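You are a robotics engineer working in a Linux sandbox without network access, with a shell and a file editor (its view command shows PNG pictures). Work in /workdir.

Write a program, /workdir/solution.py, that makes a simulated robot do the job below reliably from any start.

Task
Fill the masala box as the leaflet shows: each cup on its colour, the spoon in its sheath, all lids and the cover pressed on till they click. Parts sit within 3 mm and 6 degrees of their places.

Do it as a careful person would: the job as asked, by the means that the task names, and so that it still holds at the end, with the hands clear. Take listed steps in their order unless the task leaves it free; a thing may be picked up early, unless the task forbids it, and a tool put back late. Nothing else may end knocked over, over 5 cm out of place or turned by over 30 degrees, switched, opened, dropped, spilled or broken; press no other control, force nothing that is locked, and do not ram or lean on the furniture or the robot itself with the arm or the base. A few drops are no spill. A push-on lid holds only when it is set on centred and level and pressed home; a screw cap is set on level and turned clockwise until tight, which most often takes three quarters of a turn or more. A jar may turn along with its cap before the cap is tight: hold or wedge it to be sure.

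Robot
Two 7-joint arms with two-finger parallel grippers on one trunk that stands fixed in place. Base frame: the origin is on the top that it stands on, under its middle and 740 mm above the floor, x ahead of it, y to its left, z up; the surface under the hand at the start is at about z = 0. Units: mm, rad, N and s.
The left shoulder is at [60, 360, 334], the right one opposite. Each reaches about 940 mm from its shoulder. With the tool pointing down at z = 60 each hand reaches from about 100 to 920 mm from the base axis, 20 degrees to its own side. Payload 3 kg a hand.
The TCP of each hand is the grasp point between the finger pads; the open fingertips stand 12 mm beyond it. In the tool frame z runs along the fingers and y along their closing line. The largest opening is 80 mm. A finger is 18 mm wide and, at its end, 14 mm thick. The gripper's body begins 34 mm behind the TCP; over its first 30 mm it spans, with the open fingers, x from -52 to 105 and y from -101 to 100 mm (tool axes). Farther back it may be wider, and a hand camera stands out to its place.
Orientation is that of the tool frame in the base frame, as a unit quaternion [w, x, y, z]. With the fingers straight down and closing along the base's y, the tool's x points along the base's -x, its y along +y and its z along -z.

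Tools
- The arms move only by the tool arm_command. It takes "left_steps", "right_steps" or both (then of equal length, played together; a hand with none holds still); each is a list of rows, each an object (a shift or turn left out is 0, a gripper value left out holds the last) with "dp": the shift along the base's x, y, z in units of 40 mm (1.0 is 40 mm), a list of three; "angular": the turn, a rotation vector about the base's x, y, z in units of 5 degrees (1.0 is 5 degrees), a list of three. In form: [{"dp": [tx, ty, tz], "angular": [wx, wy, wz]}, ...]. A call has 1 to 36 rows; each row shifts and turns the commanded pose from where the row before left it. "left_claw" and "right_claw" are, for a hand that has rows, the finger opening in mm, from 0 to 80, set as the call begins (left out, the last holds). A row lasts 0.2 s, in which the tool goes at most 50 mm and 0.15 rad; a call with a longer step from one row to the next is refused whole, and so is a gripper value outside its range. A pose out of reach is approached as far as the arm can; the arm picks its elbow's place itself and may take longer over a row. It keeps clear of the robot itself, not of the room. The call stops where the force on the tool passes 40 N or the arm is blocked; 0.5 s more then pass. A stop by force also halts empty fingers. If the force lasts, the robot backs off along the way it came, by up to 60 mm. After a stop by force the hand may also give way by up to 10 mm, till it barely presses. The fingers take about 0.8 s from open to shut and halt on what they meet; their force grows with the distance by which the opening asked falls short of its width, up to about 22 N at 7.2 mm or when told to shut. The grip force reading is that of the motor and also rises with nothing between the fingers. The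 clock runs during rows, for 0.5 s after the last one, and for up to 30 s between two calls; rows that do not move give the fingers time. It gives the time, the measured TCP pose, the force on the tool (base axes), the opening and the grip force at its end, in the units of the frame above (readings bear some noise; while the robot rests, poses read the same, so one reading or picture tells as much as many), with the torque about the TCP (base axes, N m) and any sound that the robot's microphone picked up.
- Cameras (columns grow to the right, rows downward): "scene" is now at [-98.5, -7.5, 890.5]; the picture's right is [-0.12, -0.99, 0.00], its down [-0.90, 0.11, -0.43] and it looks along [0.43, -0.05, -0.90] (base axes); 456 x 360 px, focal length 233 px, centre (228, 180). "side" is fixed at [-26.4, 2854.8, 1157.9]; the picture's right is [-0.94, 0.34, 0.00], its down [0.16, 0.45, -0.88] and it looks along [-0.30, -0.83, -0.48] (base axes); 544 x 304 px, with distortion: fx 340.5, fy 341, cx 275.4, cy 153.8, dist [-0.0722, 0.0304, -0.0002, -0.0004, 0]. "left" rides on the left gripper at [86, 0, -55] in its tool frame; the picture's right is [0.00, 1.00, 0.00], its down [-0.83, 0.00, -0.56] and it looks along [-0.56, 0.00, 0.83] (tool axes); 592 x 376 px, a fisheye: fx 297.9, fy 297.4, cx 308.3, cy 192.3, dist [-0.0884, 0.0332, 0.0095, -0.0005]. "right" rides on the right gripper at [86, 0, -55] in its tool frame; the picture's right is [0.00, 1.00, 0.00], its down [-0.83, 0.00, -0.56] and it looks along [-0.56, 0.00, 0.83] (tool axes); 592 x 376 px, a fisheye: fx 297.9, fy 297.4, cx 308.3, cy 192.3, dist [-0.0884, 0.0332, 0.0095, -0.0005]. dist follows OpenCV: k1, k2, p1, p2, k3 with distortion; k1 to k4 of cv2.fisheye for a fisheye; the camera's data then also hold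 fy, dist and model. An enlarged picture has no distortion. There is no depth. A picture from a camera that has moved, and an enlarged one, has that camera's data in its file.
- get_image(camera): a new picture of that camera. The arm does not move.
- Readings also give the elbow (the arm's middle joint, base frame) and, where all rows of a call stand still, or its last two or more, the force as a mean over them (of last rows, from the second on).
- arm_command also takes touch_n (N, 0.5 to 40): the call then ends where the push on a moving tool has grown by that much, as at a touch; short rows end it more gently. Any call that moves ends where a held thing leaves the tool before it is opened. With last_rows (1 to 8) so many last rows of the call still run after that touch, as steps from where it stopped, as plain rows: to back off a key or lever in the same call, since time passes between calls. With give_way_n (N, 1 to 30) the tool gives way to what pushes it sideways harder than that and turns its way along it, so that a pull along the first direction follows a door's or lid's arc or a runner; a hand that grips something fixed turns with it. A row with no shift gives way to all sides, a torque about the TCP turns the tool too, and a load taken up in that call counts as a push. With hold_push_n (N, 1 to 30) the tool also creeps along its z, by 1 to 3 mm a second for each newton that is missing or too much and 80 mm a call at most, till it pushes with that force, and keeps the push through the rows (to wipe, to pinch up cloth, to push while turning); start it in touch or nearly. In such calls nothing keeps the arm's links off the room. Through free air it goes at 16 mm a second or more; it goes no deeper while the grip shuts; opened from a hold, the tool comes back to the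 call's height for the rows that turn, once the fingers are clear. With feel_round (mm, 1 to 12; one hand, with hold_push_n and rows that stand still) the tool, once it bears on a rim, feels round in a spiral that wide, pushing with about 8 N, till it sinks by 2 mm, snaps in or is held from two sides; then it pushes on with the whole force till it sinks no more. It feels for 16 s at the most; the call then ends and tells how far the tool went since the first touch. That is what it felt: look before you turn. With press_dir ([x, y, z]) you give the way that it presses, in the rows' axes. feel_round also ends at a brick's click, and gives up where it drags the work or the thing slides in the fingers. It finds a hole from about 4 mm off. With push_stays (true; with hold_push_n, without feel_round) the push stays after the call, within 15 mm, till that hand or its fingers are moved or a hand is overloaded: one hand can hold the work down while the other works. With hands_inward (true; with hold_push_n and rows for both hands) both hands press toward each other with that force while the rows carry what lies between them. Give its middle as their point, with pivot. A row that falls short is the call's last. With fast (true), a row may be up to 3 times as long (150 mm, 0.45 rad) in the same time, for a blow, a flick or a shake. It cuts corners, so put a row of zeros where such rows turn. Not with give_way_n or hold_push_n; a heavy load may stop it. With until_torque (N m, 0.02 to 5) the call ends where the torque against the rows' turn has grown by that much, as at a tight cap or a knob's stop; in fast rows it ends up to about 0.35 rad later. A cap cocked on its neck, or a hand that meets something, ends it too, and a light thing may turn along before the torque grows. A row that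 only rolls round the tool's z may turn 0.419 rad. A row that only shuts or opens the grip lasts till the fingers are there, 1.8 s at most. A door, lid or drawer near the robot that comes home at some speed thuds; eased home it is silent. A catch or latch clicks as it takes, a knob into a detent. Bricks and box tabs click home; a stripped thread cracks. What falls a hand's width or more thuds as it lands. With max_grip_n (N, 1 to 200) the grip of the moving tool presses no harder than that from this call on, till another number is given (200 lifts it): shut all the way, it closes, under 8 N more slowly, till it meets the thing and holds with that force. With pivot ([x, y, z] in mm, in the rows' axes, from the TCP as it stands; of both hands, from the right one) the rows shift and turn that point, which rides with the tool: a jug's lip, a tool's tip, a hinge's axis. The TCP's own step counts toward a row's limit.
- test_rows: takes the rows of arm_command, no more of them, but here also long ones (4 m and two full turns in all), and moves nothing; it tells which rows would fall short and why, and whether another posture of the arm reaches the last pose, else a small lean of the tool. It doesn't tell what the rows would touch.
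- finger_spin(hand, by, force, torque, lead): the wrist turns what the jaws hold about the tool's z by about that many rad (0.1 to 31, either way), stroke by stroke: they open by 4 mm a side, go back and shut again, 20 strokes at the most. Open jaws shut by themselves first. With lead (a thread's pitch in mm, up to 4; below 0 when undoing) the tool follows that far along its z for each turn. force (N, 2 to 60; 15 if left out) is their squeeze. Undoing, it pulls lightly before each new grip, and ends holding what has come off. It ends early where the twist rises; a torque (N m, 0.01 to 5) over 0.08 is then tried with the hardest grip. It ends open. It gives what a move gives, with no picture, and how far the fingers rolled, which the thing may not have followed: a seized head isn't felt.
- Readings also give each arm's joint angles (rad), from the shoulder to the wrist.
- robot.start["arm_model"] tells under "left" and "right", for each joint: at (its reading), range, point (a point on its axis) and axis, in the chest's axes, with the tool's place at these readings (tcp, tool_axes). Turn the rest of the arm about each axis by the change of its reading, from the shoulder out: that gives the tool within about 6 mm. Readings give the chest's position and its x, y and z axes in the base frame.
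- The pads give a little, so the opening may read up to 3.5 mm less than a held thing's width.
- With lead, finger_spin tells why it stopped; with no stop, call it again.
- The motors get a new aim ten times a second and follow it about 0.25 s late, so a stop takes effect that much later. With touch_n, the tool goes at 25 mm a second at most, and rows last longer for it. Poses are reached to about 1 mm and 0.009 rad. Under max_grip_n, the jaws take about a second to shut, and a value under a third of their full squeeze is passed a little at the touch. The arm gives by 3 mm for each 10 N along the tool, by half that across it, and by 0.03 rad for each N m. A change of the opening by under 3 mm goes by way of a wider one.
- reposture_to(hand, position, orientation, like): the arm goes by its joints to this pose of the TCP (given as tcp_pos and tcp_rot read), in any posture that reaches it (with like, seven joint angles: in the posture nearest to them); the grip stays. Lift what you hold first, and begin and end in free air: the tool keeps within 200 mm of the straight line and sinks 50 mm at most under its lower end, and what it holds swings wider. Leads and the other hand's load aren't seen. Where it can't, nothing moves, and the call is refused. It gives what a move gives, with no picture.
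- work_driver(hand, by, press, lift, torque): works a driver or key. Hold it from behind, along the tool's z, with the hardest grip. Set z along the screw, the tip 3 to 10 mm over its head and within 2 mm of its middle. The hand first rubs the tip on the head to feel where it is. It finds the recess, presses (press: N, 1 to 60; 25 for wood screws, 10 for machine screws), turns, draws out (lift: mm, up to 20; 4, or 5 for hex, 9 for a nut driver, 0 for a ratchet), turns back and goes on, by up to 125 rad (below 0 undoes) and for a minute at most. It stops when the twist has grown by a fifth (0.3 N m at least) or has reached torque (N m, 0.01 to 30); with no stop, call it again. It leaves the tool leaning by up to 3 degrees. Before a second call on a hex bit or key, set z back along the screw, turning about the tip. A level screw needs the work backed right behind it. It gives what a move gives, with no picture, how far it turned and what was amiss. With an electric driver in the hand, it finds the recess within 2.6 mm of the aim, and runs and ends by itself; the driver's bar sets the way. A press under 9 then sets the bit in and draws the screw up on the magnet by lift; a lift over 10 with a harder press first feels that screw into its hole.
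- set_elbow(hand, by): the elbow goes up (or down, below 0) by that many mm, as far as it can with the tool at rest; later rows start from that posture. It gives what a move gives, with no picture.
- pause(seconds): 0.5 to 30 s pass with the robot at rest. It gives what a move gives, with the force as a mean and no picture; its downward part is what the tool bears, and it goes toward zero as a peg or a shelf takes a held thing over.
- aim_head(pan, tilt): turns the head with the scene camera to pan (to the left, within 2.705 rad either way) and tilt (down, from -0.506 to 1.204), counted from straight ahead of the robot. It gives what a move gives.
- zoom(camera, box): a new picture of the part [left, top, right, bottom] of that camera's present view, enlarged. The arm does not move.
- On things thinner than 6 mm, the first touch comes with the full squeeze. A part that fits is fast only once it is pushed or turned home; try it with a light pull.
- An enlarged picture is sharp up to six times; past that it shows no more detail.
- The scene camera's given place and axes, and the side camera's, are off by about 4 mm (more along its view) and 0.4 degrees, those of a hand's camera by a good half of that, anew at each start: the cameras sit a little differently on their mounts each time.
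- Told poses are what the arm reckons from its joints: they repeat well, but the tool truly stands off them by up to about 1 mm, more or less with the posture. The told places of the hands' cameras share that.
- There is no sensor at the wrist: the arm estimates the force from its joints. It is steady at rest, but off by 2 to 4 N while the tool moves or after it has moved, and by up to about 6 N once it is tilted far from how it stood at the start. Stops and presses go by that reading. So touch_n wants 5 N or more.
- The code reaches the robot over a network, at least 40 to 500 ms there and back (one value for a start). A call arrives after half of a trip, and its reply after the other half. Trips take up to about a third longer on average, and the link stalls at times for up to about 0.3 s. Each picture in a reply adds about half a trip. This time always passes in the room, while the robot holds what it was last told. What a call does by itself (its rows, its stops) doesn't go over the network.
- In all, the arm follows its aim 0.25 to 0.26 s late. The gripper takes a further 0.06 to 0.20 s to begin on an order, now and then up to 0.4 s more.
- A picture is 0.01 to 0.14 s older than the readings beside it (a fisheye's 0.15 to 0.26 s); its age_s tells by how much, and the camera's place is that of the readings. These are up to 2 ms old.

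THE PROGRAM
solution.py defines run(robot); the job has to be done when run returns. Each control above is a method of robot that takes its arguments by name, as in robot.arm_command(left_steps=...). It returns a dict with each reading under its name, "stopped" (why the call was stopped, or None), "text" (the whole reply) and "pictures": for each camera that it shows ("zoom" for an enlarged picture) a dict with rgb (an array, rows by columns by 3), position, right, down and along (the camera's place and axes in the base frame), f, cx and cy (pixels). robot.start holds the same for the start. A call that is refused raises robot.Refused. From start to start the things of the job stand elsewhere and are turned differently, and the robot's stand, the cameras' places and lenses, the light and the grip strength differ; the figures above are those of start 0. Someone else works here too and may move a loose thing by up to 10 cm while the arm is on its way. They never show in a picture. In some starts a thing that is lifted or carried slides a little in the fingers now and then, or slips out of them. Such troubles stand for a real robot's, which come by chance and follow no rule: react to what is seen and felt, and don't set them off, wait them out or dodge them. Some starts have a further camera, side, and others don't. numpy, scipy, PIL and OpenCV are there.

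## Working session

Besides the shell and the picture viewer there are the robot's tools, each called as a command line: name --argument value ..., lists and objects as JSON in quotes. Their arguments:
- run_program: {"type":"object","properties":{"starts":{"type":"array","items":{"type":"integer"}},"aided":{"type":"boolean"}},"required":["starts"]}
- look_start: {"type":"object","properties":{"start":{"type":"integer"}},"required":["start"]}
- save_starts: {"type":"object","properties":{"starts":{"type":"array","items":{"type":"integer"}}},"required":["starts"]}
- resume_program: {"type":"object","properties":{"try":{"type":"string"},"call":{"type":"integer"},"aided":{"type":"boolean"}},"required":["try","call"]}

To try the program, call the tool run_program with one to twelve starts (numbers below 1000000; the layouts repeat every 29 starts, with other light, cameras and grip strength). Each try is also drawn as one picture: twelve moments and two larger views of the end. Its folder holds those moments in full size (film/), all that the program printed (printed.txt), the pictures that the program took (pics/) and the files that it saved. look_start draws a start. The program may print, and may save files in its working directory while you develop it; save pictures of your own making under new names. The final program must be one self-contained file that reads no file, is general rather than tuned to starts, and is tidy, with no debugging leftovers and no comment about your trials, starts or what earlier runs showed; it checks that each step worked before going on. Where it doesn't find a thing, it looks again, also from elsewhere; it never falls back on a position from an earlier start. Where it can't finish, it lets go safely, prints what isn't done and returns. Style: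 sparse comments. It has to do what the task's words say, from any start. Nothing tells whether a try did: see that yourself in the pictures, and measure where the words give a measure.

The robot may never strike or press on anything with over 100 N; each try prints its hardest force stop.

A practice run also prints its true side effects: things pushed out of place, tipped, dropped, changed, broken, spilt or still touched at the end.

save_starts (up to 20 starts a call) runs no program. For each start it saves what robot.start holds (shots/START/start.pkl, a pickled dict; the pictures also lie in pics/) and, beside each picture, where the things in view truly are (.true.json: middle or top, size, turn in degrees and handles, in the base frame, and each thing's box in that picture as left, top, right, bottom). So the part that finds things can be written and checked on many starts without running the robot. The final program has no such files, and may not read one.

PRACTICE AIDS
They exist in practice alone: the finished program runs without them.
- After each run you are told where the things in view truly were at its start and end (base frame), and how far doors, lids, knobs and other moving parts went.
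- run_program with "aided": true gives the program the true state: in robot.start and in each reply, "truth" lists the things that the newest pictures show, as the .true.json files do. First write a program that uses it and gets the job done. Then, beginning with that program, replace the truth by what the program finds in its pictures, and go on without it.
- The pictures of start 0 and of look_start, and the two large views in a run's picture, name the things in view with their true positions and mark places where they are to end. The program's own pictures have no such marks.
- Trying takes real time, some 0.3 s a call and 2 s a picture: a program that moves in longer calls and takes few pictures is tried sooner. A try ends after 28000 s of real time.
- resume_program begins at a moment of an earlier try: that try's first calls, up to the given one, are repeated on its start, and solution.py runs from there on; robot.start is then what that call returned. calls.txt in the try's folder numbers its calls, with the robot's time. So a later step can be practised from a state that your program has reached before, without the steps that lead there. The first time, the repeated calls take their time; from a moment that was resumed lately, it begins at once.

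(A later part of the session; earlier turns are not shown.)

```bash
cd /workdir; cat dev/src/50_eyes.py dev/src/55_grips.py; cat dev/debug.py; cat dev/build.sh dev/ctx.sh dev/shots.py dev/sub.py
```

```text
# ---------------------------------------------------------------- looking

CAMERA = np.array([86.0, 0.0, -55.0])


def outlooks(point, distance=350):
    """Poses in which the hand camera looks down on a point."""
    sight = rot(1, np.radians(-24)) @ UP
    axes = [(tool_down(yaw, np.radians(pitch)), cost) for pitch, cost in ((24, 0), (12, 0.5)) for yaw in YAWS]
    return [pose_only(a, point - a @ (distance * sight + CAMERA), cost) for a, cost in axes]


class Eyes:
    """Takes pictures with the hand cameras."""

    def __init__(self, rig):
        self.rig, self.lenses, self.balance = rig, {}, {}
        for arm in rig.arms:
            picture, (tcp, axes) = rig.state["pictures"][arm.name], rig.pose(arm)
            origin, camera = self.told(picture)
            self.lenses[arm] = Lens(picture, (origin - tcp) @ axes, axes.T @ camera)
            self.balance[arm] = np.ones(3, np.float32)

    @staticmethod
    def told(picture):
        return np.array(picture["position"]), np.array([picture["right"], picture["down"], picture["along"]]).T

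    def view(self, arm, picture):
        tcp, axes = self.rig.pose(arm)
        origin, camera = self.told(picture)
        if arm.mount is not None:
            origin, camera = origin + axes @ arm.mount[:3], turn(axes @ arm.mount[3:]) @ camera
        view = View(picture, origin, camera).without(place(body, tcp, axes) for body in hand_bodies(arm.opening))
        if view.fisheye is not None:
            shanks = [(11, s * (arm.opening / 2 + y), -z) for s in (1, -1) for y in range(13, 21) for z in range(16, 25)]
            grey = np.median(view.colour(place(np.array(shanks), tcp, axes)), 0)
            self.balance[arm] = grey.mean() / grey
        view.rgb *= self.balance[arm]
        return view

    def past_load(self, arm, view):
        if arm.load is None or arm.load.kind == "cover":
            return view
        return view.without([arm.load.carried(*self.rig.pose(arm)).hull()])

    def wide(self, arm):
        self.rig.call(arm, "pause", seconds=0.5)
        return self.past_load(arm, self.view(arm, self.rig.robot.get_image(camera=arm.name)["pictures"][arm.name]))

    def close(self, arm, points):
        """An enlarged picture that takes in these points."""
        self.rig.call(arm, "pause", seconds=0.5)
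        lens, (tcp, axes) = self.lenses[arm], self.rig.pose(arm)
        uv = lens.project((points - tcp) @ axes)
        half = np.clip(np.ptp(uv, axis=0).max() / 2 + 22, 60, lens.size.min() / 2)
        middle = np.clip((uv.min(0) + uv.max(0)) / 2, half, lens.size - half)
        box = np.clip(np.r_[middle - half, middle + half], 0, np.tile(lens.size, 2))
        return self.view(arm, self.rig.robot.zoom(camera=arm.name, box=box.tolist())["pictures"]["zoom"])
# ---------------------------------------------------------------- holding and placing

# Opening before the grip, width when held, and squeeze.
GRIPS = {"lid": (30, 13, 200), "capped": (30, 13, 200), "cup": (70, 52, 200), "cover": (46, 26, 200),
         "spoon": (28, 15.7, 12)}
PITCH_COSTS = {0: 0, 15: 0.1, 30: 0.8, -15: 0.8, 40: 1.6, -27: 2, 50: 2.5, -38: 3, 60: 3.2, -48: 4, 70: 4}


def holds(kind):
    """The ways to hold a kind of thing, plainest first: the thing in the tool's axes, with a cost."""
    thing = Thing(kind, np.zeros(3))
    if kind == "spoon":
        return [(thing.seen_from(np.array([-5, 0, 53]), tool_down(yaw, np.radians(pitch))), cost)
                for yaw, pitch, cost in ((0, -10, 0), (np.pi, 10, 3))]
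    tips = {"lid": 12.5, "capped": 12.5 + LID_ON_CUP, "cup": 10, "cover": 16}[kind]
    return [(thing.seen_from(UP * (tips + 12 * np.cos(pitch) + 9 * abs(np.sin(pitch))), tool_down(0, pitch)), cost)
            for pitch, cost in zip(np.radians(list(PITCH_COSTS)), PITCH_COSTS.values())]


@dataclass
class Berth:
    """Where a thing's foot is or is to be, fixed to the thing that is looked at for it."""
    on: Thing
    offset: tuple = (0, 0, 0)
    lift: float = 25
    back: tuple = (0, 0, -70)
    pitches: tuple = (-90, 90)

    @property
    def foot(self):
        return self.on.pos + self.on.axes @ self.offset

    @property
    def skip(self):
        return () if self.on.kind == "box" else (self.on,)

    def way(self, hold, axes):
        """The approach that turns the tool least from these axes."""
        if hold.kind == "spoon":
            axes = self.on.axes @ hold.axes.T
        else:
            axes = swing(axes @ hold.axis, self.on.axis) @ axes
        end = self.foot - axes @ hold.pos
        gate = end + self.lift * self.on.axis
        return Approach(axes, gate + axes @ self.back, gate, end)

    def ways(self, hold):
        return [self.way(hold, self.on.axes @ rot(2, yaw) @ hold.axes.T) for yaw in YAWS[:1 if hold.kind == "spoon" else None]]

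    def suits(self, hold):
        return self.pitches[0] < np.degrees(np.arctan2(hold.axis[0], -hold.axis[2])) < self.pitches[1]


# ================= dev only
import pickle as _pk, time as _tm, traceback as _tb
np.set_printoptions(precision=1, suppress=True, linewidth=200)
_LOG = dict(truth={}, n=0, shots=[], t0=_tm.time(), depth=0)
_NAMES = {'box': 'masala box', 'lid': 'cup lid', 'spoon': 'spice spoon', 'cover': 'window cover'}
def _true(t):
    T = _LOG.get('last') or []
    name = _NAMES.get(t.kind, f'{t.spice} cup')
    h = 18.5 if t.kind == 'capped' else SIZE[t.kind][1] / 2
    c = [u for u in T if u['name'] == name]
    if not c: return ''
    u = min(c, key=lambda u: np.linalg.norm(t.at(h) - u['centre']))
    return f" err {t.at(h) - u['centre']} tilt {u['tilt']}" + (f" yaw {u['yaw'] + 90}" if t.kind in ('box', 'spoon') else '')
def _d(x):
    if isinstance(x, Thing): return f"<{x.kind}{' ' + x.spice if x.spice else ''} {x.pos} t{np.degrees(x.tilt):.1f}" + (f" y{np.degrees(np.arctan2(x.axes[1, 0], x.axes[0, 0])):.1f}" if x.kind in ('box', 'spoon') else '') + f" s{x.score:.2f}>"
    if isinstance(x, Arm): return x.name
    if isinstance(x, Berth): return 'B' + _d(x.on)
    if isinstance(x, Approach): return f"way {x.end} lean {np.degrees(between(x.axes[:, 2], -UP)):.0f} yaw {np.degrees(np.arctan2(-x.axes[1, 0], -x.axes[0, 0])):.0f}"
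    if isinstance(x, (tuple, list)): return '(' + ', '.join(map(_d, x[:4])) + ')'
    if isinstance(x, (float, np.floating)): return f'{x:.1f}'
    if isinstance(x, (str, int, bool, np.bool_)) or x is None: return str(x)
    return '.'
_print = print
def _say(*a):
    with open('log.txt', 'a') as fh: _print(f"[{_LOG['n']:3d} {_LOG.get('t', 0):3.0f}]" + '  ' * _LOG['depth'], *a, file=fh)
def print(*a):
    _say('PRINT', *a)
    if str(a[0]).startswith(('Not done', 'The masala', 'wall', 'Trace')): _print(*a)
class _Spy:
    def __init__(s, r): s.r, s.start, s.Refused = r, r.start, r.Refused
    def __getattr__(s, k):
        def f(**a):
            out = getattr(s.r, k)(**a)
            _LOG['n'] += 1; _LOG['t'] = out.get('time', _LOG.get('t'))
            if a.get('feel_round') or a.get('hold_push_n'): _say('!', {q: v for q, v in a.items() if 'steps' not in q}, [l[:200] for l in out['text'].split('\n') if not l.startswith(('left', 'right', 'chest', 'head', 'time', 'truth'))], [out[h[:-5] + 'tcp_pos'] for h in a if 'steps' in h])
            if out.get('truth') and out.get('pictures'): _LOG['last'] = out['truth']
            odd = [l for l in out['text'].split('\n') if l.startswith('heard') or 'reach' in l and 'every row is in' not in l]
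            if out.get('stopped') or odd: _say('!', k, (out.get('stopped') or '').replace('the force on the tool changed by as much as was asked', 'TOUCH')[:(46 if 'changed by as' in (out.get('stopped') or '') else 250)], [o[:160] for o in odd])
            return out
        return f
def _wrap(cls, name, pre=False, post=True):
    f = getattr(cls, name)
    def g(self, *a, **k):
        if pre: _say(name, _d(a))
        _LOG['depth'] += pre
        try: out = f(self, *a, **k)
        finally: _LOG['depth'] -= pre
        if post: _say(name, '->', _d(out), post(self, out, *a) if callable(post) else '')
        return out
    setattr(cls, name, g)
for _n in ('pick', 'put_down', 'search', 'press_on', 'set_in', 'fill', 'clear_hands', 'shift'): _wrap(Job, _n, True, False)
_wrap(Job, 'survey', True, lambda s, o: ''.join('\n        ' + _d(t) for t in s.room.things) + f' {s.room.right_wall} {s.room.back_wall} {np.array(s.room.leaflet)}')
_wrap(Job, 'calibrate', False, lambda s, o, arm: f'{arm.name} {arm.mount[:3]} {np.degrees(arm.mount[3:]) * 10}')
_wrap(Job, 'measure', False, lambda s, o, v, b: _true(o) if o else '')
_wrap(Job, 'measure_load', False, lambda s, o, arm, v: f'{arm.load.pos} ax {np.degrees(arm.load.axis[:2])} s{arm.load.score:.2f}' + _true(arm.load.carried(*s.rig.pose(arm))))
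_wrap(Job, 'lower', False, lambda s, o, arm, way, *b: f"{_d(way)} off {s.rig.pose(arm)[0] - way.end} F {s.rig.read(arm, 'wrist_force')}")
_wrap(Job, 'choose', False, lambda s, o, *a: f'pitch {np.degrees(np.arctan2(o[1].axis[0], -o[1].axis[2])):.0f}' if o[0] else '')
_wrap(Rig, 'grip', False)
_wrap(Job, 'confirm', False, lambda s, o, *a: f'{_d(s.check[0])} off {s.check[1]}' + _true(s.check[0]))
def _keep(f):
    def g(self, arm, picture):
        v = f(self, arm, picture)
        if _KEEP:
            pic = dict(picture, rgb=cv2.imencode('.png', picture['rgb'])[1])
            with open('shots.pkl', 'ab') as fh:
                _pk.dump(dict(n=_LOG['n'], arm=arm.name, pic=pic, pose=self.rig.pose(arm), opening=arm.opening, mount=arm.mount, balance=self.balance[arm], load=arm.load and vars(arm.load), truth=_LOG.get('last'),
                              things=[vars(t).copy() for t in self.rig.room.things], seated=list(_LOG['job'].seated)), fh)
        return v
    return g
_KEEP = True
Eyes.view = _keep(Eyes.view)
_init = Job.__init__
def _init2(self, robot): _init(self, robot); _LOG['job'] = self
Job.__init__ = _init2
_run = run
def run(robot):
    try: _run(_Spy(robot))
    except Exception: print(_tb.format_exc())
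    print('wall %.0f cpu %.0f calls %d' % (_tm.time() - _LOG['t0'], _tm.process_time(), _LOG['n']))
#!/bin/bash
# build.sh [debug [extra.py]]
cd /workdir
python - "$@" <<'P'
import glob,sys
parts=[open(f).read().strip('\n') for f in sorted(glob.glob('dev/src/*.py'))]
s='\n\n\n'.join(parts)+'\n'
if len(sys.argv)>1: s+=open('dev/debug.py').read()
for f in sys.argv[2:]: s+='\n'+open(f).read()
open('solution.py','w').write(s); compile(s,'solution.py','exec'); print(len(s.split('\n')),'lines')
P
#!/bin/bash
# ctx.sh pattern before runs...
p=$1; b=$2; shift; shift
for r in "$@"; do echo "== $r"; grep -v "^        <" runs/$r/log.txt | grep -m${M:-1} -B$b -A${A:-0} -E "$p" | cut -c1-${W:-190} | sed -e 's/  */ /g' -e 's/<lid \[[^>]*t1[0-9][0-9][^>]*>, //'; done
exec(open('/workdir/dev/data.py').read())
def shots(run):
    run=_g.glob(f'/workdir/runs/{run}*')[0] if not run.startswith('/') else run
    out={}
    with open(run+'/shots.pkl','rb') as f:
        while True:
            try: d=pickle.load(f)
            except EOFError: break
            out[d['n']]=d
    return out
def sview(d):
    p=dict(d['pic'],rgb=cv2.imdecode(d['pic']['rgb'],1)); tcp,axes=d['pose']; o,c=Eyes.told(p)
    if d['mount'] is not None: o,c=o+axes@d['mount'][:3],turn(axes@d['mount'][3:])@c
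    v=View(p,o,c).without(place(b,tcp,axes) for b in hand_bodies(d['opening'])); v.rgb*=d['balance']; return v
def sjob(d):
    job=Job(Fake(0)); job.room.things=[Thing(**t) for t in d['things']]; job.seated=d['seated']; job.rig.pose=lambda arm:d['pose']
    arm=[a for a in job.rig.arms if a.name==d['arm']][0]; arm.load=d['load'] and Thing(**d['load']); arm.opening=d['opening']; arm.mount=d['mount']
    return job,arm
def bgr(v): return np.ascontiguousarray(v.rgb[...,::-1].clip(0,255).astype('u1'))
def sub(p,*pairs):
    p='/workdir/dev/src/'+p if '/' not in p else '/workdir/'+p; s=open(p).read()
    for a,b in zip(pairs[::2],pairs[1::2]):
        assert s.count(a)==1,(p,a,s.count(a)); s=s.replace(a,b)
    open(p,'w').write(s)
```

```bash
cd /workdir; cat dev/src/60_job.py
```

```text
# ---------------------------------------------------------------- the job

SURVEY = {"left": ((500, 350), (250, 350), (250, 100), (500, 100)),
          "right": ((500, -150), (250, -150), (250, -400), (250, -620), (500, -620), (500, -400))}
SURVEY_SHIFTS = ((0, 0), (90, 120), (-70, -90))
TOUCH = 8.0


class Job:
    def __init__(self, robot):
        self.room = Room()
        self.rig = Rig(robot, self.room)
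        self.eyes = Eyes(self.rig)
        self.seated, self.capped = [], []
        self.stowed = self.surveyed = False
        self.taken_from = None

    def one(self, kind):
        things = self.room.all(kind)
        if not things:
            raise Lost(f"no {kind} is to be seen")
        return things[0]

    # ------------------------------------------------------------ where things are

    def sightings(self, view, kinds):
        small = [kind for kind in kinds if kind in ("cup", "lid", "capped")]
        return [*(boxes(view, self.seated) if "box" in kinds else ()), *(covers(view) if "cover" in kinds else ()),
                *(holders(view) if "holder" in kinds else ()), *(small_things(view, small) if small else ())]

    def survey(self):
        """Looks over the whole table, and again from other places while something is missing."""
        left = [spice for spice in SEATS if spice not in self.seated]
        unlidded = [spice for spice in left if spice not in self.capped]
        wanted = {"box": 1, "cover": 1, "holder": int(not self.stowed), "cup": len(unlidded), "lid": len(unlidded),
                  "capped": len(left) - len(unlidded)}
        views, seen = [], []
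        for shift in SURVEY_SHIFTS:
            for arm in self.rig.arms:
                for aim in SURVEY[arm.name]:
                    try:
                        self.rig.go(arm, outlooks(np.r_[np.add(aim, shift), 0]))
                    except NoWay:
                        continue
                    views.append(self.eyes.wide(arm))
                    seen += [(views[-1], t) for t in self.sightings(views[-1], [k for k in wanted if wanted[k]])]
            self.take_stock(seen, unlidded)
            map_room(views, self.room)
            if all(len(self.room.all(kind)) >= count for kind, count in wanted.items()):
                break
        self.surveyed = True

    def take_stock(self, seen, unlidded):
        def best(kinds, spacing):
            return best_of([pair for pair in seen if pair[1].kind in kinds], spacing)

        box, cover = best(["box"], 150)[:1], best(["cover"], 150)[:1]
        small = [t for t in best(["cup", "lid", "capped"], 45) if all(apart(t.pos, b.pos) > 110 for b in box)]
        cups = name_cups([t for t in small if t.kind == "cup"], unlidded)
        lids = [t for t in small if t.kind == "lid"][:len(unlidded)]
        capped = [replace(t, spice=spice) for t, spice in zip((t for t in small if t.kind == "capped"),
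                                                              (s for s in self.capped if s not in self.seated))]
        things = box + cover + cups + lids + capped
        holder = [h for h in best(["holder"], 30) if all(apart(h.pos, t.pos) > SIZE[t.kind][0] for t in things)][:1]
        self.room.things = things + (holder or self.room.all("holder"))
        if not self.stowed:
            self.room.things += [replace(h, kind="spoon") for h in self.room.all("holder")]

    def calibrate(self, arm):
        """Learns how the hand's camera is mounted by turning it over the box."""
        box, shots = self.one("box"), []
        self.rig.go(arm, [pose_only(tool_down(yaw), box.at(170)) for yaw in YAWS])
        tcp, axes = self.rig.pose(arm)
        roll = self.rig.joints(arm)[6]
        for goal in np.clip(roll, arm.low[6] + 1.5, arm.high[6] - 1.5) + np.array([1.2, 0, -1.2]):
            turned = axes @ rot(2, (goal - roll) * arm.sign[6])
            self.rig.slide(arm, [(tcp, 25)], turned)
            shots.append((self.eyes.close(arm, box.hull()), self.rig.pose(arm)[1]))
        mount, found = mount_error(shots, fit_box(shots[1][0], box, (), [10, 10, 6, 0, 0, 0.1]))
        if found.score < 0.45:
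            raise Lost("the box is not where it was seen")
        arm.mount, box.pos, box.axes = mount, found.pos, found.axes

    def measure(self, view, berth):
        """The thing that a berth is fixed to, if it is near where it is thought to be."""
        thing = berth.on
        if thing.kind == "spot":
            table, board = floor_kinds(view.colour(thing.pos + np.vstack([ring(r, 0, 24) for r in (10, 22, 34)])))
            return thing if np.mean(board if thing.pos[2] > 6 else table) > 0.6 else None
        if thing.kind == "box":
            box = fit_box(view, replace(thing, pos=thing.pos * [1, 1, 0]), self.seated, [8, 8, 1, 0, 0, 0.1])
            if box.score < 0.45:
                return None
            detail = (raised(SHAPES["sheath"], SHEATH * [1, 1, 0]) if np.allclose(berth.offset, SHEATH) else
                      raised(SHAPES["disc"], berth.offset) if berth.offset[2] < 10 else SHAPES["rim"])
            detail = detail[~hidden_in_box(detail[:, :3], (view.origin - box.pos) @ box.axes, self.seated)]
            near = fit(view, box, [1.5, 1.5, 0, 0, 0, 0], detail, starts=8) if len(detail) > 10 else box
            return near if near.score > 0.6 else box
        if thing.kind in ("holder", "spoon"):
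            found = fit(view, replace(thing, kind="holder", axes=np.eye(3)), [8, 8, 1, 0, 0, 0], starts=20)
            if found.score < 0.4:
                return None
            if thing.kind == "holder":
                return found
            yaws = rot(2, np.radians(np.arange(0, 360, 3)))
            scores = agreement(view, SHAPES["spoon"], replace(found, axes=yaws), 2.0)
            spoon = replace(found, kind="spoon", axes=yaws[np.argmax(scores)])
            spoon = fit(view, spoon, [0.7, 0.7, 0.5, 0.03, 0.03, 0.1], spoon_shape(view, spoon)[:-64], starts=12)
            return spoon if spoon.score > 0.3 else None
        found = settle(view, thing, 10)
        if thing.kind == "cup" and tint_gap(filling(view, found), thing.spice) > 0.45:
            return None
        return found if found.score > 0.52 else None

    def measure_load(self, arm, view):
        tcp, axes = self.rig.pose(arm)
        load = arm.load.carried(tcp, axes)
        if load.kind == "spoon":
            found = fit(view, load, [3, 2, 1.5, 0.05, 0.1, 0.05], spoon_shape(view, load), axes, 20)
        else:
            found = fit(view, load, [4, 1.5, 4, 0.04, 0.2, 0.04], None, axes, 24)
        if found.score < 0.35:
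            raise Trouble(f"the {load.kind} does not sit well in the hand")
        arm.load = found.seen_from(tcp, axes)

    def sight(self, arm, berth):
        """Measures a berth, and the load with it, in one picture."""
        thing = berth.on
        area = [berth.foot + np.vstack([ring(60, z, 8) for z in (0, 30)]) if thing.kind in ("box", "spot") else thing.hull()]
        if arm.load:
            area.append(arm.load.carried(*self.rig.pose(arm)).hull())
        view = self.eyes.close(arm, np.vstack(area))
        if arm.load:
            self.measure_load(arm, view)
        found = self.measure(self.eyes.past_load(arm, view), berth)
        if found:
            thing.pos, thing.axes = found.pos, found.axes
        return bool(found)

    def search(self, arm, thing):
        """Looks round for a thing that is no longer where it was."""
        if thing.kind == "spot":
            raise Lost("a place that was free is taken")
        self.rig.go(arm, outlooks(thing.pos * [1, 1, 0], 300))
        kinds = ["holder"] if thing.kind == "spoon" else ["cup", "lid"] if thing.kind in ("cup", "lid") else [thing.kind]
        view = self.eyes.wide(arm)
        others = [t for t in self.room.all(thing.kind) if t is not thing]
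        found = [t for t in self.sightings(view, kinds)
                 if t.kind == thing.kind.replace("spoon", "holder") and apart(t.pos, thing.pos) < 150
                 and all(apart(t.pos, other.pos) > 25 for other in others)
                 and (t.kind != "cup" or tint_gap(t.tint, thing.spice) < 0.4)]
        if not found:
            raise Lost(f"the {thing.kind} is not where it was seen")
        best = max(found, key=lambda t: t.score)
        for moved in [thing] + (self.room.all("holder") if thing.kind == "spoon" else []):
            moved.pos, moved.axes = best.pos, best.axes

    def free_spots(self, radius):
        """Flat, free places between the arms, the roomiest first."""
        points = self.room.floor
        level = np.round(points[..., 2] / BOARD_TOP) * BOARD_TOP
        size = int(2 * radius / FLOOR_STEP) + 1
        flat = cv2.erode((np.abs(points[..., 2] - level) < 2).astype(np.uint8), np.ones((size, size))) > 0
        points = np.dstack([points[..., :2], level])[flat]
        room = self.room.gap(points + 10 * UP) - radius
        worth = np.minimum(room, 70) - 0.25 * np.linalg.norm((points[:, :2] - [330, 0]) * [1, 0.6], axis=1)
        worth[(room < 15) | (apart(points, np.array([-10, 0, 0])) < 200)] = -np.inf
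        while np.isfinite(worth.max(initial=-np.inf)):
            spot = points[np.argmax(worth)]
            worth[apart(points, spot) < 50] = -np.inf
            yield Thing("spot", spot)

    # ------------------------------------------------------------ handling

    def pick_berth(self, thing):
        if thing.kind == "cover":
            return Berth(thing, back=(0, 0, -105))
        if any(box.gap(thing.pos) < 0 for box in self.room.all("box")):
            return Berth(thing, lift=82, back=(-28, 0, -25), pitches=(-20, 35))
        return Berth(thing)

    def effort(self, arm, hold, berth):
        found = berth.suits(hold) and self.rig.postures(arm, berth.ways(hold), GRIPS[hold.kind][0], berth.skip, 0, 1)
        return found[0][0] if found else np.inf

    def choose(self, things, onward):
        """The easiest arm, hold and thing; onward(arm, hold) tells the effort of what follows."""
        best = (np.inf, None, None, None)
        for hold, cost in holds(things[0].kind):
            for arm in self.rig.arms:
                rest = cost + onward(arm, hold) if cost < best[0] else np.inf
                for thing in things:
                    if rest < best[0]:
                        total = rest + self.effort(arm, hold, self.pick_berth(thing))
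                        best = min(best, (total, arm, hold, thing), key=lambda option: option[0])
        return best[1:]

    def hover(self, arm, berth, hold=None):
        """Goes over a berth and looks; gives the way in."""
        for _ in range(4):
            planned = self.rig.go(arm, berth.ways(hold or arm.load), berth.skip)
            if not self.sight(arm, berth):
                self.search(arm, berth.on)
                continue
            way = berth.way(hold or arm.load, planned.axes)
            near = self.rig.postures(arm, [way], arm.opening, berth.skip, 10, 1)
            if near and np.linalg.norm(way.end - planned.end) < 15 and np.abs(near[0][2] - self.rig.joints(arm)).max() < 0.3:
                return way
        raise Lost(f"the {berth.on.kind} cannot be made out")

    def lower(self, arm, way, beyond):
        """Goes through the gate and on until it touches; tells how far short of the end that is."""
        axis = unit(way.gate - way.end)
        if self.rig.slide(arm, [(way.gate, 15)], way.axes):
            raise Trouble(f"the {arm.name} hand was stopped on its way in")
        self.rig.slide(arm, [(way.gate, 5), (way.end + 10 * axis, 5), (way.end - beyond * axis, 2)], way.axes, touch_n=TOUCH)
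        return (self.rig.pose(arm)[0] - way.end) @ axis

    def rise(self, arm, way):
        self.rig.slide(arm, [(self.rig.pose(arm)[0] + way.gate - way.end, 10), (way.start, 20)])

    def pick(self, arm, hold, thing):
        opening, width, force = GRIPS[thing.kind]
        if abs(arm.opening - opening) > 2:
            self.rig.grip(arm, opening)
        way = self.hover(arm, self.pick_berth(thing), hold)
        if self.lower(arm, way, 0) > 2.5 or abs(self.rig.grip(arm, 0, force) - width) > 2.5:
            self.rig.grip(arm, opening)
            self.rise(arm, way)
            self.rig.failed.append(way)
            raise Trouble(f"the {thing.kind} was missed")
        self.room.things.remove(thing)
        self.taken_from = replace(thing, kind="spot")
        arm.load = thing.seen_from(*self.rig.pose(arm))
        self.rise(arm, way)

    def release(self, arm, way):
        thing, arm.load = arm.load.carried(*self.rig.pose(arm)), None
        self.rig.grip(arm, GRIPS[thing.kind][1] + 10)
        self.rise(arm, way)
        return thing

    def put_down(self, arm):
        kind = arm.load.kind
        if kind == "spoon":
            holder = self.one("holder")
            berths = (Berth(replace(holder, axes=rot(2, yaw)), lift=32) for yaw in YAWS[np.argsort(np.abs(YAWS))])
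        elif kind == "cover":
            berths = [Berth(self.taken_from)]
        else:
            berths = (Berth(spot, lift=40, back=(-20, 0, -55)) for spot in self.free_spots(SIZE[kind][0] + 3))
        for berth in berths:
            if self.effort(arm, arm.load, berth) < 6:
                way = self.hover(arm, berth)
                self.lower(arm, way, 2)
                self.room.things.append(self.release(arm, way))
                return
        raise NoWay(f"there is no place to put the {kind} down")

    def fetch(self, things, onward):
        """Picks up one of the things in a hold that suits what follows, by way of a free spot if need be."""
        kind = things[0].kind
        for _ in range(3):
            arm, hold, thing = self.choose(things, onward)
            if arm:
                self.pick(arm, hold, thing)
                return arm
            self.shift(things)
            things = self.room.all(kind)[-1:]
        raise NoWay(f"the {kind} cannot be taken to its place")

    def shift(self, things):
        arm, hold, thing = self.choose(things, lambda arm, hold: 0)
        if not arm or thing.kind in ("spoon", "cover"):
            raise NoWay(f"the {things[0].kind} is out of reach")
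        self.pick(arm, hold, thing)
        self.put_down(arm)

    def heard_click(self):
        return any(line.startswith("heard") and ("snap" in line or "click" in line)
                   for line in self.rig.state["text"].split("\n"))

    def press_on(self, arm, berth, force):
        """Sets the held lid or cover on and presses till it clicks."""
        for _ in range(3):
            way = self.hover(arm, berth)
            short = self.lower(arm, way, 3)
            if not self.heard_click() and short < 9:
                self.rig.stay(arm, 8, hold_push_n=force, press_dir=(-berth.on.axis).tolist())
            if self.heard_click():
                return way
            self.rise(arm, way)
        raise Trouble(f"the {arm.load.kind} did not click")

    def set_in(self, arm, berth):
        """Lowers the load into its seat or sheath and lets go."""
        for _ in range(4):
            way = self.hover(arm, berth)
            short = self.lower(arm, way, 1.5)
            if 2.5 < short < (8 if arm.load.kind == "capped" else 21):
                self.rig.stay(arm, 3, hold_push_n=6, feel_round=3, press_dir=[0, 0, -1])
                short = self.rig.pose(arm)[0][2] - way.end[2]
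            if short < 2.5:
                return self.release(arm, way)
            self.rise(arm, way)
        raise Trouble(f"the {arm.load.kind} did not go into its place")

    def confirm(self, arm, thing, berth):
        """Looks whether what was let go sits in its place."""
        view = self.eyes.close(arm, thing.hull())
        shape = SHAPES[thing.kind] if thing.kind != "capped" else raised(SHAPES["lid"][:-20], LID_ON_CUP * UP)
        found = fit(view, thing, [4, 4, 4, 0.12, 0.12, 0.1], shape, starts=20)
        self.check = found, found.pos - berth.foot

    # ------------------------------------------------------------ the steps

    def prepare(self):
        for arm in self.rig.arms:
            if arm.mount is None:
                self.calibrate(arm)

    def stow_spoon(self):
        berth = Berth(self.one("box"), SHEATH, 32)
        arm = self.fetch([self.one("spoon")], partial(self.effort, berth=berth))
        self.confirm(arm, self.set_in(arm, berth), berth)
        self.stowed = True

    def cup(self, spice):
        for thing in self.room.things:
            if thing.spice == spice:
                return thing
        raise Lost(f"the {spice} cup is not to be seen")

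    def fill(self, spice):
        seat = Berth(self.one("box"), SEATS[spice], 82, (-28, 0, -25), (-20, 35))
        arm = None if spice in self.capped else self.cap(spice, seat)
        arm = arm or self.fetch([self.cup(spice)], partial(self.effort, berth=seat))
        self.confirm(arm, self.set_in(arm, seat), seat)
        self.seated.append(spice)

    def cap(self, spice, seat):
        """Presses a lid on the cup; gives the arm if it can go on to the seat with the same hold."""
        def berth():
            return Berth(self.cup(spice), LID_ON_CUP * UP, back=(-8, 0, -70), pitches=(-5, 55))

        def onward(arm, hold):
            effort = self.effort(arm, hold, berth())
            as_cup = replace(hold, kind="capped", pos=hold.at(-LID_ON_CUP))
            return effort + (effort < np.inf and min(self.effort(arm, as_cup, seat), 4))

        self.one("lid")
        if all(self.effort(arm, hold, berth()) == np.inf for hold, _ in holds("lid") for arm in self.rig.arms):
            self.shift([self.cup(spice)])
        arm = self.fetch(self.room.all("lid"), onward)
        way = self.press_on(arm, berth(), 12)
        self.capped.append(spice)
        self.room.things.remove(self.cup(spice))
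        arm.load = replace(arm.load, kind="capped", pos=arm.load.at(-LID_ON_CUP), spice=spice)
        self.rise(arm, way)
        if self.effort(arm, arm.load, seat) < 6:
            return arm
        self.put_down(arm)

    def close(self):
        berth = Berth(self.one("box"), COVER_ON_BOX * UP, 30, (0, 0, -60), (-5, 20))
        arm = self.fetch([self.one("cover")], partial(self.effort, berth=berth))
        self.confirm(arm, self.release(arm, self.press_on(arm, berth, 18)), berth)

    # ------------------------------------------------------------ when a step fails

    def clear_hands(self):
        for arm in self.rig.arms:
            tcp, axes = self.rig.pose(arm)
            if arm.load is None and arm.opening < 20:
                self.rig.grip(arm, 26)
            if tcp[2] < 140:
                self.rig.slide(arm, [(tcp + 25 * UP, 10), (np.r_[tcp[:2], 150], 20)])
            if arm.load:
                self.put_down(arm)

    def attempt(self, name, step):
        for tries in range(6):
            try:
                if tries:
                    self.clear_hands()
                if not self.surveyed:
                    self.survey()
                step()
                return True
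            except Trouble as trouble:
                print(f"{name}: {trouble}")
                self.surveyed &= not isinstance(trouble, Lost) and tries == 0
        return False

    def finish(self):
        for move in (self.clear_hands, *(partial(self.rig.park, arm) for arm in self.rig.arms)):
            try:
                move()
            except Trouble as trouble:
                print(f"while clearing the hands: {trouble}")


def run(robot):
    job = Job(robot)
    steps = [("cameras checked", job.prepare), ("spoon in its sheath", job.stow_spoon),
             *((f"{spice} cup capped and seated", partial(job.fill, spice)) for spice in SEATS),
             ("cover pressed on", job.close)]
    while steps and job.attempt(*steps[0]):
        steps.pop(0)
    job.finish()
    print("Not done: " + "; ".join(name for name, _ in steps) if steps else "The masala box is filled and closed.")
```

```bash
cd /workdir; ls runs/014_start1; for s in 0 1 3 9 22; do echo "== $s"; grep -n "PRINT" runs/014_start$s/log.txt | cut -c1-230; done; sed -n 1,12p runs/014_start1/calls.txt | cut -c1-400
```

```text
calls.txt
film
film.png
log.txt
pics
printed.txt
shots.pkl
solution.py
== 0
63:[115 211] PRINT chilli cup capped and seated: the lid was missed
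106:[177 330] PRINT cardamom cup capped and seated: reposture_to was refused: it found no way there; nothing moved
111:[177 330] PRINT cardamom cup capped and seated: reposture_to was refused: it found no way there; nothing moved
141:[235 434] PRINT cardamom cup capped and seated: the cup cannot be made out
279:[456 877] PRINT The masala box is filled and closed.
280:[456 877] PRINT wall 1364 cpu 79 calls 456
== 1
72:[134 214] PRINT chilli cup capped and seated: the cup cannot be made out
161:[267 443] PRINT turmeric cup capped and seated: reposture_to was refused: it found no way there; nothing moved
166:[267 443] PRINT turmeric cup capped and seated: reposture_to was refused: it found no way there; nothing moved
201:[327 542] PRINT fenugreek cup capped and seated: reposture_to was refused: it found no way there; nothing moved
206:[327 542] PRINT fenugreek cup capped and seated: reposture_to was refused: it found no way there; nothing moved
220:[359 595] PRINT fenugreek cup capped and seated: reposture_to was refused: it found no way there; nothing moved
234:[391 651] PRINT fenugreek cup capped and seated: reposture_to was refused: it found no way there; nothing moved
248:[423 709] PRINT fenugreek cup capped and seated: reposture_to was refused: it found no way there; nothing moved
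262:[455 765] PRINT fenugreek cup capped and seated: reposture_to was refused: it found no way there; nothing moved
264:[455 765] PRINT Not done: fenugreek cup capped and seated; coriander cup capped and seated; cover pressed on
265:[455 765] PRINT wall 1296 cpu 130 calls 455
== 3
43:[ 87 164] PRINT salt cup capped and seated: the lid was missed
100:[177 331] PRINT pepper cup capped and seated: the cup cannot be made out
153:[263 499] PRINT cardamom cup capped and seated: reposture_to was refused: it found no way there; nothing moved
156:[265 510] PRINT cardamom cup capped and seated: reposture_to was refused: it found no way there; nothing moved
159:[265 510] PRINT cardamom cup capped and seated: reposture_to was refused: it found no way there; nothing moved
162:[265 510] PRINT cardamom cup capped and seated: reposture_to was refused: it found no way there; nothing moved
165:[265 510] PRINT cardamom cup capped and seated: reposture_to was refused: it found no way there; nothing moved
168:[265 510] PRINT cardamom cup capped and seated: reposture_to was refused: it found no way there; nothing moved
171:[265 510] PRINT while clearing the hands: reposture_to was refused: it found no way there; nothing moved
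172:[265 510] PRINT while clearing the hands: reposture_to was refused: it found no way there; nothing moved
173:[265 510] PRINT Not done: cardamom cup capped and seated; turmeric cup capped and seated; fenugreek cup capped and seated; coriander cup capped and seated; cover pressed on
174:[265 510] PRINT wall 814 cpu 53 calls 265
== 9
39:[150 237] PRINT salt cup capped and seated: the lid is not where it was seen
64:[254 406] PRINT salt cup capped and seated: the lid is not where it was seen
121:[404 647] PRINT pepper cup capped and seated: the pepper cup is not to be seen
137:[500 811] PRINT pepper cup capped and seated: the pepper cup is not to be seen
154:[597 974] PRINT pepper cup capped and seated: the pepper cup is not to be seen
171:[694 1142] PRINT pepper cup capped and seated: the pepper cup is not to be seen
234:[793 1310] PRINT turmeric cup capped and seated: reposture_to was refused: it found no way there; nothing moved
237:[794 1311] PRINT turmeric cup capped and seated: reposture_to was refused: it found no way there; nothing moved
240:[794 1311] PRINT turmeric cup capped and seated: reposture_to was refused: it found no way there; nothing moved
243:[794 1311] PRINT turmeric cup capped and seated: reposture_to was refused: it found no way there; nothing moved
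246:[794 1311] PRINT turmeric cup capped and seated: reposture_to was refused: it found no way there; nothing moved
249:[794 1311] PRINT turmeric cup capped and seated: reposture_to was refused: it found no way there; nothing moved
252:[794 1311] PRINT while clearing the hands: reposture_to was refused: it found no way there; nothing moved
253:[794 1311] PRINT while clearing the hands: reposture_to was refused: it found no way there; nothing moved
254:[794 1311] PRINT Not done: turmeric cup capped and seated; fenugreek cup capped and seated; coriander cup capped and seated; cover pressed on
255:[794 1311] PRINT wall 2091 cpu 287 calls 794
== 22
60:[114 194] PRINT salt cup capped and seated: the lid did not click
160:[259 439] PRINT turmeric cup capped and seated: the right arm cannot get there
180:[285 475] PRINT turmeric cup capped and seated: the right arm cannot get there
243:[390 656] PRINT fenugreek cup capped and seated: the capped slipped out of the left hand
273:[447 761] PRINT coriander cup capped and seated: reposture_to was refused: it found no way there; nothing moved
278:[448 764] PRINT coriander cup capped and seated: reposture_to was refused: it found no way there; nothing moved
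290:[480 823] PRINT coriander cup capped and seated: reposture_to was refused: it found no way there; nothing moved
324:[548 946] PRINT cover pressed on: the cover slipped out of the right hand
346:[603 1036] PRINT The masala box is filled and closed.
347:[603 1036] PRINT wall 1634 cpu 121 calls 603
1 2.1 s reposture_to
2 3.3 s reposture_to
3 4.4 s pause
4 4.5 s get_image
5 7.0 s reposture_to
6 8.0 s pause
7 8.1 s get_image
8 10.9 s reposture_to
9 12.0 s pause
10 12.1 s get_image
11 15.3 s reposture_to
12 16.4 s pause
```

```bash
cd /workdir; M=1 A=8 dev/ctx.sh "was refused" 12 014_start0 014_start1 014_start3 014_start9 014_start22
```

```text
== 014_start0
[164 301] ! arm_command ['heard: snap']
[164 301] lower -> 0.4 way [571.3 281.6 56.4] lean 15 yaw 180 off [0.3 0.2 0.4] F [-0.7 -0.7 5.9]
[165 303] set_in (right, B<box [402.1 -47. -0.2] t0.0 y7.4 s0.79>)
[169 308] measure_load -> None [-12.6 0.4 54.6] ax [14. -0.9] s0.74 err [ 0.9 -0.1 0.6] tilt 0
[169 308] measure -> <box [402.1 -46.7 -0.3] t0.0 y7.6 s0.85> err [ 1.1 -0.7 -0.3] tilt 0 yaw 8.0
[171 316] lower -> 0.6 way [460.1 -70.9 59.7] lean 14 yaw 147 off [-0.3 0.6 0.6] F [-0.5 -0.8 5.8]
[172 318] grip -> 23.0 
[175 323] confirm -> None <capped pepper [461.1 -70.8 4.4] t0.3 s0.79> off [-0.1 0.2 0.7] err [ 1. -0.8 -0.1] tilt 0
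[175 323] fill (cardamom)
[175 323] choose -> (left, <lid [ 167.3 -251.1 0. ] t0.9 s0.84>) pitch 30
[175 323] pick (left, <lid [ 167.3 -251.1 0. ] t0.9 s0.84>)
[176 327] grip -> 29.4 
[177 330] PRINT cardamom cup capped and seated: reposture_to was refused: it found no way there; nothing moved
[177 330] clear_hands ()
[177 330] fill (cardamom)
[177 330] choose -> (left, <lid [ 167.3 -251.1 0. ] t0.9 s0.84>) pitch 30
[177 330] pick (left, <lid [ 167.3 -251.1 0. ] t0.9 s0.84>)
[177 330] PRINT cardamom cup capped and seated: reposture_to was refused: it found no way there; nothing moved
[177 330] clear_hands ()
[177 330] survey ()
[209 391] survey -> None 
== 014_start1
[254 404] set_in (right, B<box [ 397.4 -149.6 -0.4] t0.0 y-17.3 s0.71>)
[258 409] measure_load -> None [-0.4 -0.2 53.4] ax [0.4 0.2] s0.60 err [-0.9 -0.4 0.6] tilt 1
[258 409] measure -> <box [ 396.9 -149.5 -0.3] t0.0 y-17.6 s0.90> err [-1.1 0.5 -0.3] tilt 0 yaw -17.0
[260 415] ! arm_command stopped in row 21 (right hand): TOUCH; the com []
[260 415] lower -> 5.2 way [416.1 -88.6 57.1] lean 0 yaw 63 off [0.2 0.3 5.2] F [ 0.2 -1.6 0.4]
[261 432] ! {'hold_push_n': 6, 'feel_round': 3, 'press_dir': [0, 0, -1]} ['the right tool went since the first touch: [1.3, -0.3, -4.2]'] [[418.1, -88.8, 58.0]]
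[262 433] grip -> 22.8 
[265 437] confirm -> None <capped cardamom [417.8 -88. 3.9] t0.1 s0.71> off [1.6 0.5 0.2] err [-0.2 -0.1 -0.6] tilt 0
[265 437] fill (turmeric)
[265 437] choose -> (left, <lid [ 222.5 -313.8 5.1] t16.4 s0.77>) pitch 30
[265 437] pick (left, <lid [ 222.5 -313.8 5.1] t16.4 s0.77>)
[266 440] grip -> 29.5 
[267 443] PRINT turmeric cup capped and seated: reposture_to was refused: it found no way there; nothing moved
[267 443] clear_hands ()
[267 443] fill (turmeric)
[267 443] choose -> (left, <lid [ 222.5 -313.8 5.1] t16.4 s0.77>) pitch 30
[267 443] pick (left, <lid [ 222.5 -313.8 5.1] t16.4 s0.77>)
[267 443] PRINT turmeric cup capped and seated: reposture_to was refused: it found no way there; nothing moved
[267 443] clear_hands ()
[267 443] survey ()
[298 491] survey -> None 
== 014_start3
[245 468] lower -> 0.4 way [ 325.3 -214.2 61.3] lean 15 yaw 58 off [ 0.3 -0.1 0.4] F [1.5 2. 0.7]
[246 470] grip -> 23.0 
[249 474] confirm -> None <capped pepper [ 324.8 -214.7 4.4] t0.1 s0.79> off [ 0.2 -0.1 -0.3] err [-1.2 0.3 -0.1] tilt 0
[249 474] fill (cardamom)
[249 474] choose -> (right, <lid [ 159.3 -551.1 0. ] t1.7 s0.87>) pitch 15
[249 474] pick (right, <lid [ 159.3 -551.1 0. ] t1.7 s0.87>)
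[250 478] grip -> 30.0 
[255 486] measure -> <lid [ 159.8 -549.6 0.2] t0.0 s0.77> err [-0.2 0.4 0.2] tilt 0
[259 490] measure -> <lid [ 159.7 -549.6 0.2] t0.0 s0.76> err [-0.3 0.4 0.2] tilt 0
[261 495] lower -> -0.2 way [ 159.7 -549.6 26.6] lean 15 yaw -160 off [ 0.7 -0.1 -0.2] F [ 1.1 -0.1 -0.2]
[262 497] grip -> 12.5 
[263 499] press_on (right, B<cup cardamom [539.2 175.6 3.6] t19.4 s0.78>, 12)
[263 499] PRINT cardamom cup capped and seated: reposture_to was refused: it found no way there; nothing moved
[263 499] clear_hands ()
[264 505] put_down (right)
[265 510] PRINT cardamom cup capped and seated: reposture_to was refused: it found no way there; nothing moved
[265 510] clear_hands ()
[265 510] put_down (right)
[265 510] PRINT cardamom cup capped and seated: reposture_to was refused: it found no way there; nothing moved
[265 510] clear_hands ()
[265 510] put_down (right)
== 014_start9
[775 1279] lower -> -0.5 way [380. -60.9 61.7] lean 16 yaw -17 off [ 0.5 0.4 -0.5] F [-3.7 0.9 4.8]
[776 1280] grip -> 22.9 
[779 1284] confirm -> None <capped cardamom [379.9 -60. 4.4] t0.4 s0.76> off [ 0.8 -0.1 -0.7] err [-0.2 0.9 -0.1] tilt 0
[779 1284] fill (turmeric)
[779 1284] choose -> (right, <lid [ 171.7 -543.2 0. ] t1.6 s0.83>) pitch 15
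[779 1284] pick (right, <lid [ 171.7 -543.2 0. ] t1.6 s0.83>)
[780 1287] grip -> 30.0 
[784 1294] measure -> <lid [ 171.6 -542.2 0.2] t0.0 s0.74> err [0.6 0.8 0.2] tilt 0
[788 1298] measure -> <lid [ 171.6 -542.3 0.2] t0.0 s0.71> err [0.6 0.7 0.2] tilt 0
[790 1302] lower -> -0.2 way [ 171.6 -542.3 26.7] lean 15 yaw -160 off [ 0.3 -0.6 -0.2] F [-3.8 1. 0.5]
[791 1304] grip -> 12.2 
[792 1306] press_on (right, B<cup turmeric [405.5 53.6 5.3] t0.2 s0.76>, 12)
[793 1310] PRINT turmeric cup capped and seated: reposture_to was refused: it found no way there; nothing moved
[793 1310] clear_hands ()
[794 1311] put_down (right)
[794 1311] PRINT turmeric cup capped and seated: reposture_to was refused: it found no way there; nothing moved
[794 1311] clear_hands ()
[794 1311] put_down (right)
[794 1311] PRINT turmeric cup capped and seated: reposture_to was refused: it found no way there; nothing moved
[794 1311] clear_hands ()
[794 1311] put_down (right)
== 014_start22
[432 736] set_in (left, B<box [ 371.3 -246.2 -0.9] t0.0 y-0.4 s0.83>)
[436 740] measure_load -> None [-13. 0.3 53.6] ax [14.5 -1.3] s0.74 err [-2. -1.8 0.9] tilt 1
[436 740] measure -> <box [ 369.8 -246.5 -0. ] t0.0 y0.1 s0.85> err [-2.2 -1.5 -0. ] tilt 0 yaw 0.0
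[438 748] ! arm_command stopped in row 22 (left hand): TOUCH; the comm []
[438 748] lower -> 1.0 way [ 315.1 -277.4 59.1] lean 15 yaw 19 off [-0.1 -0.2 1. ] F [ 0.6 -2.5 2.8]
[439 749] grip -> 22.8 
[442 754] confirm -> None <capped fenugreek [ 314.3 -279. 4.6] t0.2 s0.76> off [-0.2 -0.4 0.6] err [-1.7 -0.9 0.1] tilt 0
[442 754] fill (coriander)
[442 754] choose -> (left, <lid [ 307.5 -393.9 4.2] t18.6 s0.83>) pitch 15
[442 754] pick (left, <lid [ 307.5 -393.9 4.2] t18.6 s0.83>)
[443 756] grip -> 29.7 
[447 761] measure -> <lid [ 305.8 -394.6 10.7] t19.6 s0.73> err [-2.2 -0.6 1. ] tilt 20
[447 761] PRINT coriander cup capped and seated: reposture_to was refused: it found no way there; nothing moved
[447 761] clear_hands ()
[448 764] fill (coriander)
[448 764] choose -> (left, <lid [ 305.8 -394.6 10.7] t19.6 s0.83>) pitch 15
[448 764] pick (left, <lid [ 305.8 -394.6 10.7] t19.6 s0.83>)
[448 764] PRINT coriander cup capped and seated: reposture_to was refused: it found no way there; nothing moved
[448 764] clear_hands ()
[448 764] survey ()
[479 818] survey -> None 
```

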